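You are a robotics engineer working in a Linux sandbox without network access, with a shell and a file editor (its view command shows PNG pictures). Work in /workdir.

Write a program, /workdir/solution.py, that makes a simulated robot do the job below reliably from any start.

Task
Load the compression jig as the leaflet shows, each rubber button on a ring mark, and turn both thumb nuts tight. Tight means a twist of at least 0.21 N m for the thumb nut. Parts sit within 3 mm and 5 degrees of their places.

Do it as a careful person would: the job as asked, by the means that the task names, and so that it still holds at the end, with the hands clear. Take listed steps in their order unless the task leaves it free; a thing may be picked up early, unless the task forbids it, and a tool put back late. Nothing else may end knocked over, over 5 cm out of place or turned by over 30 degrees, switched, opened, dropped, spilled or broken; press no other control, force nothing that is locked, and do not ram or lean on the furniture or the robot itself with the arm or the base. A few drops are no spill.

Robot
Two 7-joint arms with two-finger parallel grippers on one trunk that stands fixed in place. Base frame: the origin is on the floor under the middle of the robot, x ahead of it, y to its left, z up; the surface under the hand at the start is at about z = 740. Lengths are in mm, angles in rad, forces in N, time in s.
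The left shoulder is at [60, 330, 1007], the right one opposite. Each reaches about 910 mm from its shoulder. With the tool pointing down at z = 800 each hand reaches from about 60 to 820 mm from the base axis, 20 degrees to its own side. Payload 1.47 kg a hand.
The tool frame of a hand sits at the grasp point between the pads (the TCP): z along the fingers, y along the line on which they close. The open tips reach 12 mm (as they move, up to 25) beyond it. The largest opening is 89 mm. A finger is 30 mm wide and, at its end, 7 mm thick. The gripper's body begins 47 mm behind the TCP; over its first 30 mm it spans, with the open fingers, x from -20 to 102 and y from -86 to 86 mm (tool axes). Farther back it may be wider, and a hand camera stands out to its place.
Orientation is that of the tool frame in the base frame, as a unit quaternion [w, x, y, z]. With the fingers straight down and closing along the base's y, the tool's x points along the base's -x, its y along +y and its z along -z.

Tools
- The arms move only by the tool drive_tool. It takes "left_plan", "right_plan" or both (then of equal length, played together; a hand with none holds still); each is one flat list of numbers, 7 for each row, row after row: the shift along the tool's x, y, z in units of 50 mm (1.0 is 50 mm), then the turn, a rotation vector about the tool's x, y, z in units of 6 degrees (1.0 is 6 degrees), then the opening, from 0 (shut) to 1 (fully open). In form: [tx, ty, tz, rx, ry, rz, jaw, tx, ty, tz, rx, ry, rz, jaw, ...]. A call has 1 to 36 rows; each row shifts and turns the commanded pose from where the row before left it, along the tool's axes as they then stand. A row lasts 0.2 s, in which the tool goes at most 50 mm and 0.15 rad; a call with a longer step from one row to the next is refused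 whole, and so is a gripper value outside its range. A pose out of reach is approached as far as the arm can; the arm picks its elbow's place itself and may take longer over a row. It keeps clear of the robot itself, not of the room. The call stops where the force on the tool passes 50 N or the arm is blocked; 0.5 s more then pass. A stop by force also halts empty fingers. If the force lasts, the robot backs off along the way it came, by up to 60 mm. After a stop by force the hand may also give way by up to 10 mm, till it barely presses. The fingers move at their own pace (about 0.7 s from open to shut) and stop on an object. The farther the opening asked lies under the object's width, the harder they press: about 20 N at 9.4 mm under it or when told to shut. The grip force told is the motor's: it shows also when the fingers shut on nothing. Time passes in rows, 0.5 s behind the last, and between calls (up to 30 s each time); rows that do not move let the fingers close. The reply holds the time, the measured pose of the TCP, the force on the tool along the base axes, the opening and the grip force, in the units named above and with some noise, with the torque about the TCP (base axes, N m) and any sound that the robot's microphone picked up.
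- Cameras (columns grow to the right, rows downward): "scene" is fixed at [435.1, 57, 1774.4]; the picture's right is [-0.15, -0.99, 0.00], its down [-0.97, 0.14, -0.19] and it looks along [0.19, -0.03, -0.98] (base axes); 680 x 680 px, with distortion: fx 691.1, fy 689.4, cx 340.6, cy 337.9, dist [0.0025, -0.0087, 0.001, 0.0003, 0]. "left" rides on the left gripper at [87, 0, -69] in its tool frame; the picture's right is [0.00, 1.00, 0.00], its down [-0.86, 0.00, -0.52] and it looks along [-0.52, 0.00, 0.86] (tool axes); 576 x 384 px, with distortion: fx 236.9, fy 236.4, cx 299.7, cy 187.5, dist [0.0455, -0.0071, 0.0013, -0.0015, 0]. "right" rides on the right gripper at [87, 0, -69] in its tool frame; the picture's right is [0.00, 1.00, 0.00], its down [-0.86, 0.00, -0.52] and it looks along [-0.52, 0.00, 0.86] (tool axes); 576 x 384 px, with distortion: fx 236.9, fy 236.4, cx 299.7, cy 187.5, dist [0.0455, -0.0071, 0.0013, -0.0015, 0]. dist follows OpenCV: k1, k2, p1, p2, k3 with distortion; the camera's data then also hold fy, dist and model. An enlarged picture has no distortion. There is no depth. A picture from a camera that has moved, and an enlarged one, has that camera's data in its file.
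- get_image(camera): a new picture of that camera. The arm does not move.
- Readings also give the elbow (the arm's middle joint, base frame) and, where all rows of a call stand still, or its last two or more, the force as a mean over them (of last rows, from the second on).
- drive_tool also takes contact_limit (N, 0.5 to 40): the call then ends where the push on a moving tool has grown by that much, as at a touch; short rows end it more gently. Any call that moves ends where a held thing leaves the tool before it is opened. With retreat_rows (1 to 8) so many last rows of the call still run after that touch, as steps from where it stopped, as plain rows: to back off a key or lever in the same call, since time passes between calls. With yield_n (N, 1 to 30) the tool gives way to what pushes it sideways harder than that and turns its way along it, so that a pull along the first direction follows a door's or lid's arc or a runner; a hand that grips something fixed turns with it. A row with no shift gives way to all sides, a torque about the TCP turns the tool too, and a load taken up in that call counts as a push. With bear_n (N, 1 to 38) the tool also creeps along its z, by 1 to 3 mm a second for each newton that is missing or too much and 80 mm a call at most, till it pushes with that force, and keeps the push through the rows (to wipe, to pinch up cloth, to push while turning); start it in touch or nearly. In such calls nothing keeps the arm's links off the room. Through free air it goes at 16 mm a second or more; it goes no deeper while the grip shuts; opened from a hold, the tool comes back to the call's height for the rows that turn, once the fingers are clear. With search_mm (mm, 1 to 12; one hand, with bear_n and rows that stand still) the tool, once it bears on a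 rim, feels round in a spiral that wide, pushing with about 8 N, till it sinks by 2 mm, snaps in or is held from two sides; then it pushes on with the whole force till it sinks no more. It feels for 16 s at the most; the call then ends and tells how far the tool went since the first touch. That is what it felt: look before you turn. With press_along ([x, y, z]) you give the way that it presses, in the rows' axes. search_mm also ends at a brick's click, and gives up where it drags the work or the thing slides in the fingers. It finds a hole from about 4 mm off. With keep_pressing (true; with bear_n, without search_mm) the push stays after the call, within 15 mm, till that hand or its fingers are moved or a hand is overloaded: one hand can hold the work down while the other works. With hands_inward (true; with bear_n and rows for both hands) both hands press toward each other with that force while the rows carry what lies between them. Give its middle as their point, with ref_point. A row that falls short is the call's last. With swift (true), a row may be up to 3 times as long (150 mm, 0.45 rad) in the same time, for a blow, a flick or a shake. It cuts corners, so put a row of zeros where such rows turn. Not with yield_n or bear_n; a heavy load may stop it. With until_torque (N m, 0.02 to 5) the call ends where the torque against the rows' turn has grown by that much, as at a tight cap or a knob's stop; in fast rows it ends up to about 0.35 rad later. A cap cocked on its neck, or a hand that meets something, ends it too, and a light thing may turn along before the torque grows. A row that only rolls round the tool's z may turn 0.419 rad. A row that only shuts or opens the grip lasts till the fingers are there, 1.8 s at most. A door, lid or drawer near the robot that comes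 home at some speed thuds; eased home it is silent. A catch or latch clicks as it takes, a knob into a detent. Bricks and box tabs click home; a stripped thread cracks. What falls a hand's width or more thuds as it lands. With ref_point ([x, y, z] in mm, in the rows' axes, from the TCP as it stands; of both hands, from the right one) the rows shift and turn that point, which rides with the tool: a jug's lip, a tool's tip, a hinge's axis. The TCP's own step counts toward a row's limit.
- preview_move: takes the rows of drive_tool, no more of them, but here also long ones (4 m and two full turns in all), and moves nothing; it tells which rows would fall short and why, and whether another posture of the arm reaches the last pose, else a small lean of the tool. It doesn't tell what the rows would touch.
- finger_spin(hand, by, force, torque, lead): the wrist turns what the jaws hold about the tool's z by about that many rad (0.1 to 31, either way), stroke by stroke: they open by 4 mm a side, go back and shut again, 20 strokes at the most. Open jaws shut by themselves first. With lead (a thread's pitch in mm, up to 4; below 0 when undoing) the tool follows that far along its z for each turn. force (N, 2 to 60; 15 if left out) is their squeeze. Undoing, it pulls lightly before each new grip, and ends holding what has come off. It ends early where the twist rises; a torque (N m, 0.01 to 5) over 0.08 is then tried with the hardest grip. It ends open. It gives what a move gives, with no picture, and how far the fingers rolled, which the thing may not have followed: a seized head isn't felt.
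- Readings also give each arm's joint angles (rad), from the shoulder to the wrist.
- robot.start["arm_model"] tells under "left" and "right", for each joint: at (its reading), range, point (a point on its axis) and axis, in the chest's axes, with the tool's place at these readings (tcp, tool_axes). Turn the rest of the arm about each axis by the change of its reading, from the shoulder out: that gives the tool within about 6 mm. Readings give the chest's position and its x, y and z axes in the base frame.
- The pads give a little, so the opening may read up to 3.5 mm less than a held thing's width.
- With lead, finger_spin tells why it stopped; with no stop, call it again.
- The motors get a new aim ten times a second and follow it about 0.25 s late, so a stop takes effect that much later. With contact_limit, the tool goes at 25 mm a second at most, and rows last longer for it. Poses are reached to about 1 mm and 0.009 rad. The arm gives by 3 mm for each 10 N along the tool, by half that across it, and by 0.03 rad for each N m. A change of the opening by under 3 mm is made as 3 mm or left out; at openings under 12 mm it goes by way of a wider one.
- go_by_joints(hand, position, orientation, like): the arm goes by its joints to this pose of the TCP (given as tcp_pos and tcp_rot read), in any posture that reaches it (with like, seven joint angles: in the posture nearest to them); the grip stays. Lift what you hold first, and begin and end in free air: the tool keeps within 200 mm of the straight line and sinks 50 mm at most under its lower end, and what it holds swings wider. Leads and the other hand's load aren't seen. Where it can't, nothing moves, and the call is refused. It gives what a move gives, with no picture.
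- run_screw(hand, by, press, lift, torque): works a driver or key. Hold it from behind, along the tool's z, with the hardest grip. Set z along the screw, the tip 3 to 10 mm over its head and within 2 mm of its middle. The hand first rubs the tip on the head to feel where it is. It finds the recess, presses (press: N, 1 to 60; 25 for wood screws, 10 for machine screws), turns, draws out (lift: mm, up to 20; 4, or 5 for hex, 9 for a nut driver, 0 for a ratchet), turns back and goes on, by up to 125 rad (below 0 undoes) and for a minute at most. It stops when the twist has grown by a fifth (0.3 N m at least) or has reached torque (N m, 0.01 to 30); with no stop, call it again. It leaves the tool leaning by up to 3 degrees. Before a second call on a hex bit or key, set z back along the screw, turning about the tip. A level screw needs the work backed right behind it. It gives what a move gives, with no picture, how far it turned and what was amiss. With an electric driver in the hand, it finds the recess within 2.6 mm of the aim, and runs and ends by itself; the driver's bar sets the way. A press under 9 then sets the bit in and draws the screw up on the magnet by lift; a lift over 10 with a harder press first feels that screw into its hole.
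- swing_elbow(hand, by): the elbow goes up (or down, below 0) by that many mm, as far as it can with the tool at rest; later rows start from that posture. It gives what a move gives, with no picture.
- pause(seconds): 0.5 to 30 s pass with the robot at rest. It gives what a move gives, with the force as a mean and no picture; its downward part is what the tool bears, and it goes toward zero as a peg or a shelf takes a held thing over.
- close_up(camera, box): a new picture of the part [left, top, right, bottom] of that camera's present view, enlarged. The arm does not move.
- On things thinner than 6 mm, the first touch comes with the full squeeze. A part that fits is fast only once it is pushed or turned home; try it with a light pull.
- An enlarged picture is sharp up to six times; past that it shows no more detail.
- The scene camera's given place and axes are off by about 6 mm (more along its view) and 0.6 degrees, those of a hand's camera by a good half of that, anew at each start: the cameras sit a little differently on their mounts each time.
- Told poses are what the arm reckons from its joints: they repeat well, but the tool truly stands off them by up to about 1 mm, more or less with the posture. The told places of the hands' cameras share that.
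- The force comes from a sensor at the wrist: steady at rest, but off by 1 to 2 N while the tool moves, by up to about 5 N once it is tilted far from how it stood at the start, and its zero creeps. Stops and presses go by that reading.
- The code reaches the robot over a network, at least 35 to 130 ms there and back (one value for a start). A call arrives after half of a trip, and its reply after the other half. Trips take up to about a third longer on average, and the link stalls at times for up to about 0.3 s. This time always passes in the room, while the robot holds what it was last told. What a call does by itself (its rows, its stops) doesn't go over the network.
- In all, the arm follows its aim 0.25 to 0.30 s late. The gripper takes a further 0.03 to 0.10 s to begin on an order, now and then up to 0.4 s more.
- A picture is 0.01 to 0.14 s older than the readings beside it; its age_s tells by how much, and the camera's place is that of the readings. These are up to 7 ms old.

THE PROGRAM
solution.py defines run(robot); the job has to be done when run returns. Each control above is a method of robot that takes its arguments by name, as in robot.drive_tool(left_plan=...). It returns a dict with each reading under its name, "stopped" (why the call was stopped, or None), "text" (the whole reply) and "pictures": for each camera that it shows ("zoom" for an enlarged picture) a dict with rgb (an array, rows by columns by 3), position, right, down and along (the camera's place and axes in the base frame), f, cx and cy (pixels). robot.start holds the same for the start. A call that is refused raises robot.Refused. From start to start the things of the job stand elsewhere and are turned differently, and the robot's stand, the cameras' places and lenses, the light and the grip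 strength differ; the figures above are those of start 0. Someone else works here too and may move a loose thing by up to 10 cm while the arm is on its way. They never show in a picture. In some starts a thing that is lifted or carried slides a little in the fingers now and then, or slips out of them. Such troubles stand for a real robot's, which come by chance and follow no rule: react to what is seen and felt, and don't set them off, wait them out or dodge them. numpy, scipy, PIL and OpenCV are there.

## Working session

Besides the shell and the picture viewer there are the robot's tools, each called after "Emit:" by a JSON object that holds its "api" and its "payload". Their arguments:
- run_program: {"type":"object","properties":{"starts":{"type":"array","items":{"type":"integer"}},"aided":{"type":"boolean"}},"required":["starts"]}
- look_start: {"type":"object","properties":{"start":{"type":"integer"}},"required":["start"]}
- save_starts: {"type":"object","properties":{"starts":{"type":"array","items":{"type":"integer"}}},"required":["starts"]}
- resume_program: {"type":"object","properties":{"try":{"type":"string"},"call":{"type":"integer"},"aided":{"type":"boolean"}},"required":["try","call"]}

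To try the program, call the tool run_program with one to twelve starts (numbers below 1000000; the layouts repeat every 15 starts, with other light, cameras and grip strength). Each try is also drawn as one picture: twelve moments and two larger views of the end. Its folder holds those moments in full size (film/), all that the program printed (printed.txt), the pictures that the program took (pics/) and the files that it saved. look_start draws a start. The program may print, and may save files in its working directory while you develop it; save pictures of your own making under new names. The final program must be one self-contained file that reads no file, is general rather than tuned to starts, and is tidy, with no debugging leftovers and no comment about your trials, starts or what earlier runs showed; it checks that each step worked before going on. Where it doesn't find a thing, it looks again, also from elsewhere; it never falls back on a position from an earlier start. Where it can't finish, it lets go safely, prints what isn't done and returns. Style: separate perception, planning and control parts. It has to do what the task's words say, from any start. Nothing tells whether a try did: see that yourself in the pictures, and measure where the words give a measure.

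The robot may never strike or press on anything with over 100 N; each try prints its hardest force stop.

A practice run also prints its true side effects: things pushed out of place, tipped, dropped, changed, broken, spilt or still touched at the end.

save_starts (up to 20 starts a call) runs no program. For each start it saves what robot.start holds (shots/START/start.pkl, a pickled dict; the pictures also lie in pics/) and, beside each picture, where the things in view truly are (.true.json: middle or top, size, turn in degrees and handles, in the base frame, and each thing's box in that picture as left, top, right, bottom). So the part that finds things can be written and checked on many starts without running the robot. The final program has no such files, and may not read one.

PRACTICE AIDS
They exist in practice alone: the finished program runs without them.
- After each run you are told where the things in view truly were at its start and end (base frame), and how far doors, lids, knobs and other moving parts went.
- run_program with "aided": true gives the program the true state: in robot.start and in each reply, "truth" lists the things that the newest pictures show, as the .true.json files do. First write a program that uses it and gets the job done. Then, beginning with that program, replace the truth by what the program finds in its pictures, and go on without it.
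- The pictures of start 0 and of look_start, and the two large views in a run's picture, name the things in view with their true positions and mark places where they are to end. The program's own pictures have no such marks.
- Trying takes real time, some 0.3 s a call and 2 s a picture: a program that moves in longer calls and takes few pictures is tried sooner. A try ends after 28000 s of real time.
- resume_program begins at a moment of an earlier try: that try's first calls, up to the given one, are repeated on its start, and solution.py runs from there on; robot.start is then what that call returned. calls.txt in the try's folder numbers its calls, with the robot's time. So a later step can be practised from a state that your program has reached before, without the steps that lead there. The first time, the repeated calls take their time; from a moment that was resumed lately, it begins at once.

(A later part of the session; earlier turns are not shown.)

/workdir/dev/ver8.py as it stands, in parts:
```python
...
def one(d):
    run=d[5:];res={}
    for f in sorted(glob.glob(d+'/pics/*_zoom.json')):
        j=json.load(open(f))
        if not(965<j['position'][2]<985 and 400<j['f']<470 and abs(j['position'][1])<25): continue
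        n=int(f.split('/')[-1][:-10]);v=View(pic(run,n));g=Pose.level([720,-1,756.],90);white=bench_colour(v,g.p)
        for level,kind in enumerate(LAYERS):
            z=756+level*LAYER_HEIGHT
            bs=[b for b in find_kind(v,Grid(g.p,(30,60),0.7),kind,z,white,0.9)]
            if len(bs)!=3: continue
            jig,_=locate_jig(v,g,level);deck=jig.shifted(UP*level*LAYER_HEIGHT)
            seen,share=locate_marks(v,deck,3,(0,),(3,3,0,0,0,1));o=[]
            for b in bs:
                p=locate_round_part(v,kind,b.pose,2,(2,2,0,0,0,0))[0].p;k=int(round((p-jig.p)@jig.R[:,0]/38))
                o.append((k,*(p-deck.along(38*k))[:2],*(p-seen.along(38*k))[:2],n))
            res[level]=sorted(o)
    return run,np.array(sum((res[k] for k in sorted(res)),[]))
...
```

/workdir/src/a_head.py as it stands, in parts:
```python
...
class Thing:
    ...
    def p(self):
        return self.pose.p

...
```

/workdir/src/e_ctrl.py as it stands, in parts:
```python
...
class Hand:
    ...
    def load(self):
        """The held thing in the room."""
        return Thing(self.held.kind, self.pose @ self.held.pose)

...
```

```bash
cd /workdir; cp dev/final_v3.txt solution.py; md5sum solution.py runs/058_start20010/solution.py; python - <<'E'
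import glob,cv2,numpy as np
T=[]
for d in sorted(glob.glob('runs/06[0-9]_start*')+glob.glob('runs/07[01]_start*')):
    z=sorted(glob.glob(d+'/pics/*_zoom.png'))[0]
    im=cv2.imread(z);h,w=im.shape[:2]
    im=cv2.resize(im,(520,int(h*520/w)))
    c=np.zeros((350,520,3),np.uint8);c[:min(350,im.shape[0])]=im[:350]
    cv2.putText(c,d.split('start')[1],(5,20),0,0.7,(0,255,255),2);T.append(c)
cv2.imwrite('pics/final_sides.png',np.vstack([np.hstack(T[i:i+3]) for i in range(0,12,3)]))
E
grep -nE "truth|open\(|pickle|imwrite|imread|TODO|start [0-9]|trial" solution.py | head
```

```text
33584d827eb8f7a229142ae61f9f2773  solution.py
33584d827eb8f7a229142ae61f9f2773  runs/058_start20010/solution.py
```

View /workdir/pics/final_sides.png

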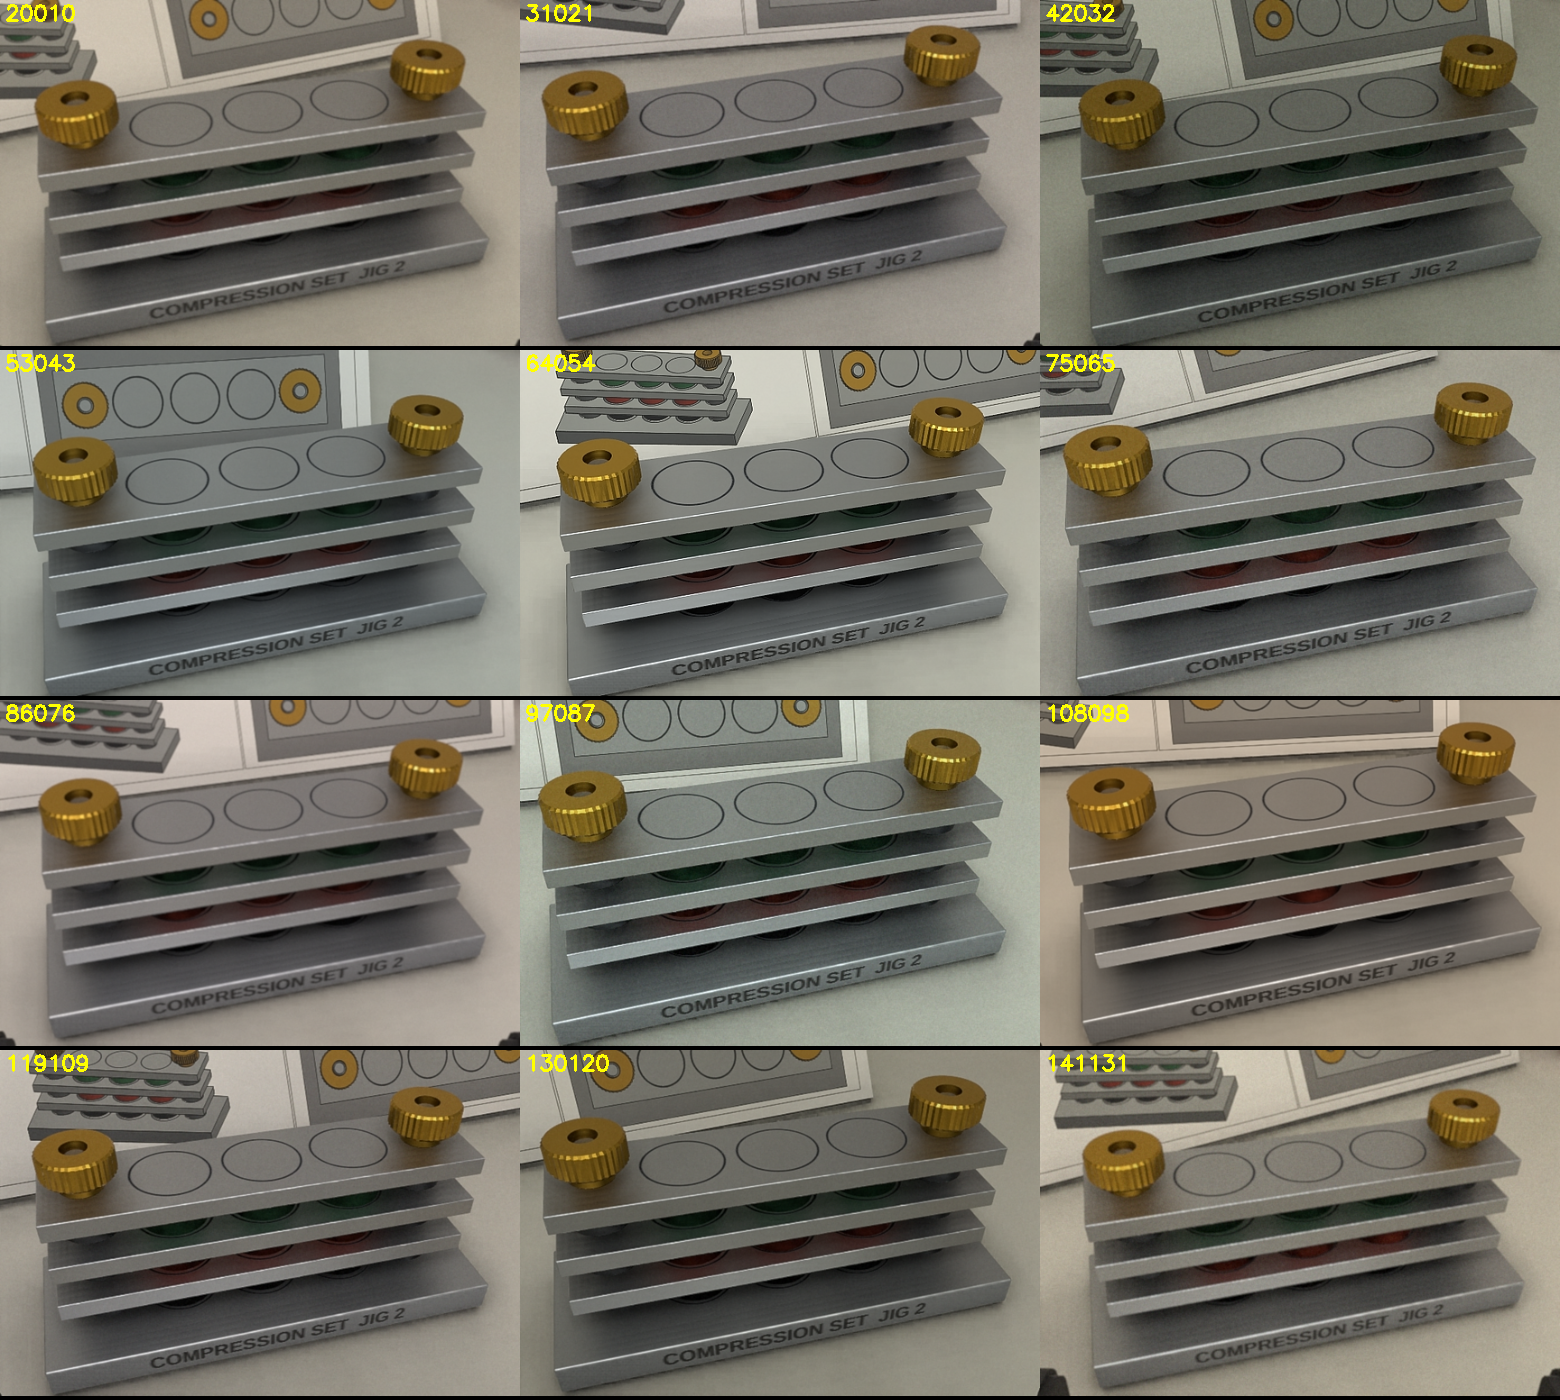

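```bash
cd /workdir; sed -n 150,200p src/f_job.py; ls runs/058_start42032/pics | grep -c png; cat runs/058_start42032/pics/$(ls runs/058_start42032/pics | grep zoom.json | sed -n 12p)
```

```text
    def sight_jig(self, hand):
        """Stand over the jig and measure its place; returns the view."""
        bench = self.bench
        hand.opening = WIDE_OPEN
        self.travel(hand, camera_stance(hand.side, bench.jig.p, bench.jig.yaw - 90 + 10 * self.variation, 20, 220))
        view = hand.look(slab(bench.jig, (270, 110, 0)))
        jig, score = locate_jig(view, bench.jig, bench.level)
        if score < 0.35:
            jig, score = locate_jig(self.scene_view(), bench.jig, bench.level, 120, 30)
            bench.jig = jig if score > 0.35 else bench.jig
            raise Setback("the jig is no longer where it was")
        bench.jig = jig
        return view

    def inspect(self, hand, play=SEATED):
        """Look down on the jig: where it stands, and what lies on its top layer."""
        bench = self.bench
        view = self.sight_jig(hand)
        level = bench.level
        if level == len(LAYERS):
            slots = set(NUT_SLOTS.values())
            on_studs = {slot for slot in slots if nut_shows(view, bench.deck(level).along(slot.along), hand.white)}
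            bench.gaps = {slot: bench.gaps.get(slot, 6.0) for slot in on_studs}
        elif bench.filled >= set(button_slots(level)) and plate_shows(view, bench.deck(level + 1)):
            bench.filled.add(Slot("plate", level))
            return
        else:
            slots = set(spacer_slots(level) + button_slots(level))
            on_studs = {slot for slot in spacer_slots(level) if spacer_score(view, bench.seat(slot).p) > 0.3}
        bench.filled = bench.filled - slots | on_studs
        self.sort_deck(hand, view, slots, play)

    def sort_deck(self, hand, view, slots, play):
        """Tell the parts on the top layer that sit in their slots from those that lie astray, on it or beside it."""
        bench = self.bench
        deck, size = bench.deck(bench.level), PLATE_SIZE if bench.level else BASE_SIZE
        grid = Grid(deck.p, (90, 140), 0.7)

        def on_deck(thing):
            clear_of_studs = min(apart(thing.p, deck.along(stud)) for stud in STUDS) > 15
            return clear_of_studs and outside_slab(deck, size, thing.p) == 0

        parts = list(filter(on_deck, find_round_parts(view, grid, deck.p[2], hand.white, 0.9)))
        known = parts + [bench.seat(slot) for slot in slots & bench.filled]
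        hints = list(filter(on_deck, find_hints(view, grid, deck.p[2], hand.white, known)))
        hints += [hint for hint in find_hints(view, grid, TABLE, hand.white, known)
                  if 0 < outside_slab(deck, size, hint.p) and outside_slab(bench.jig, BASE_SIZE, hint.p) < 22]
        confirmed = filter(None, (confirm_hint(view, hint, hand.white) for hint in hints if bench.wanting(hint.kind)))
        bench.hints = [hint for hint in confirmed if not hint.among(known, 10.0)]
        bench.loose = [thing for thing in bench.loose if not bench.on_jig(thing)]
        for part in parts:
98
{"position": [721.1, -49.8, 971.1], "right": [-0.9842, -0.1768, -0.0043], "down": [-0.1759, 0.9759, 0.1295], "along": [-0.0187, 0.1282, -0.9916], "f": 588.3, "cx": 278.9, "cy": 120.7, "age_s": 0.044}
```

```bash
cd /workdir; python - <<'E'
import glob,cv2,json,numpy as np
T=[]
for d in sorted(glob.glob('runs/058_start*'),key=lambda s:int(s.split('start')[1])):
    best=None
    for j in sorted(glob.glob(d+'/pics/*_zoom.json'),key=lambda s:int(s.split('/')[-1].split('_')[0])):
        c=json.load(open(j));im=cv2.imread(j[:-4]+'png');h,w=im.shape[:2]
        R=np.array([c['right'],c['down'],c['along']]);p=np.array(c['position'])
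        def px(q):
            v=(np.atleast_2d(q)-p)@R.T;return np.c_[c['f']*v[:,0]/v[:,2]+c['cx'],c['f']*v[:,1]/v[:,2]+c['cy']]
        u=px([[720,-100,756],[720,100,756]])
        if not(((u>0)&(u<[w,h])).all() and p[2]<1010): continue
        # stop at the first whole view of the drawn-in jig that has its three black buttons
        m=px([[720,y,768] for y in(-40,-2,36)]).astype(int)
        v=[im[b-2:b+3,a-2:a+3].mean((0,1)) for a,b in m]
        if all(x.max()<75 and np.ptp(x)<18 for x in v): best=(j,im)
    j,im=best;h,w=im.shape[:2];s=min(520/w,260/h);im=cv2.resize(im,None,fx=s,fy=s)
    c=np.zeros((262,522,3),np.uint8);c[:im.shape[0],:im.shape[1]]=im
    cv2.putText(c,d.split('start')[1]+' '+j.split('/')[-1][:3],(5,20),0,0.6,(0,255,255),2);T.append(c)
cv2.imwrite('pics/final_layer0.png',np.vstack([np.hstack(T[i:i+3]) for i in range(0,12,3)]))
E
```

```text
(no output)
```

View /workdir/pics/final_layer0.png

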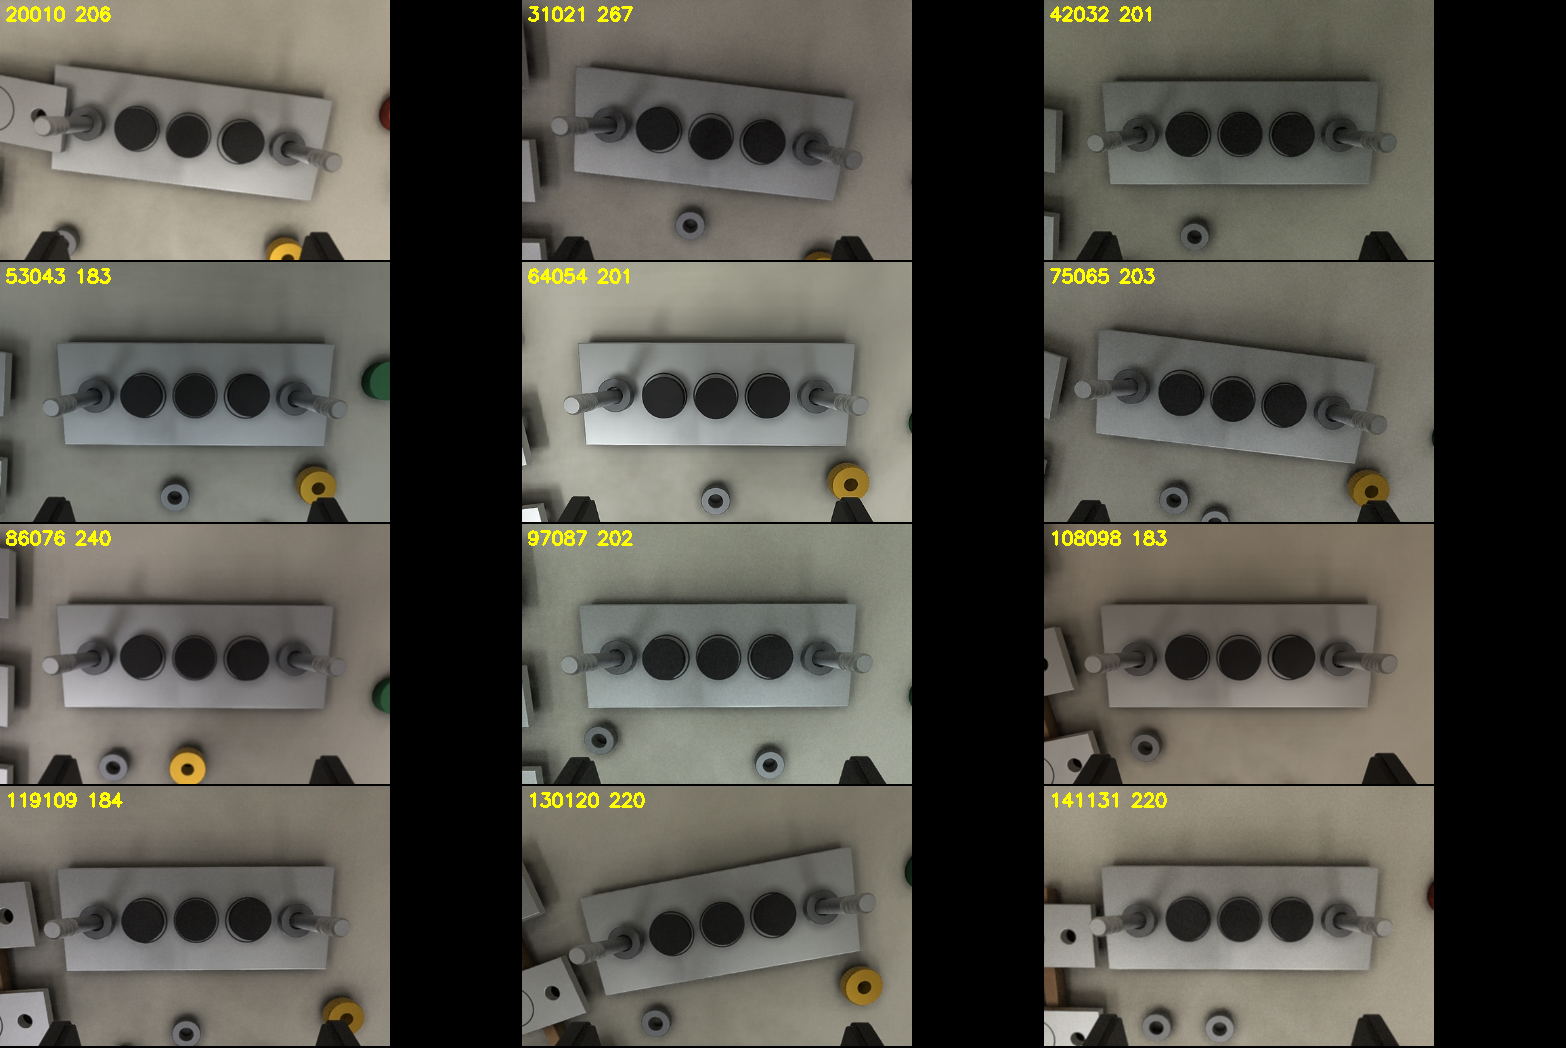

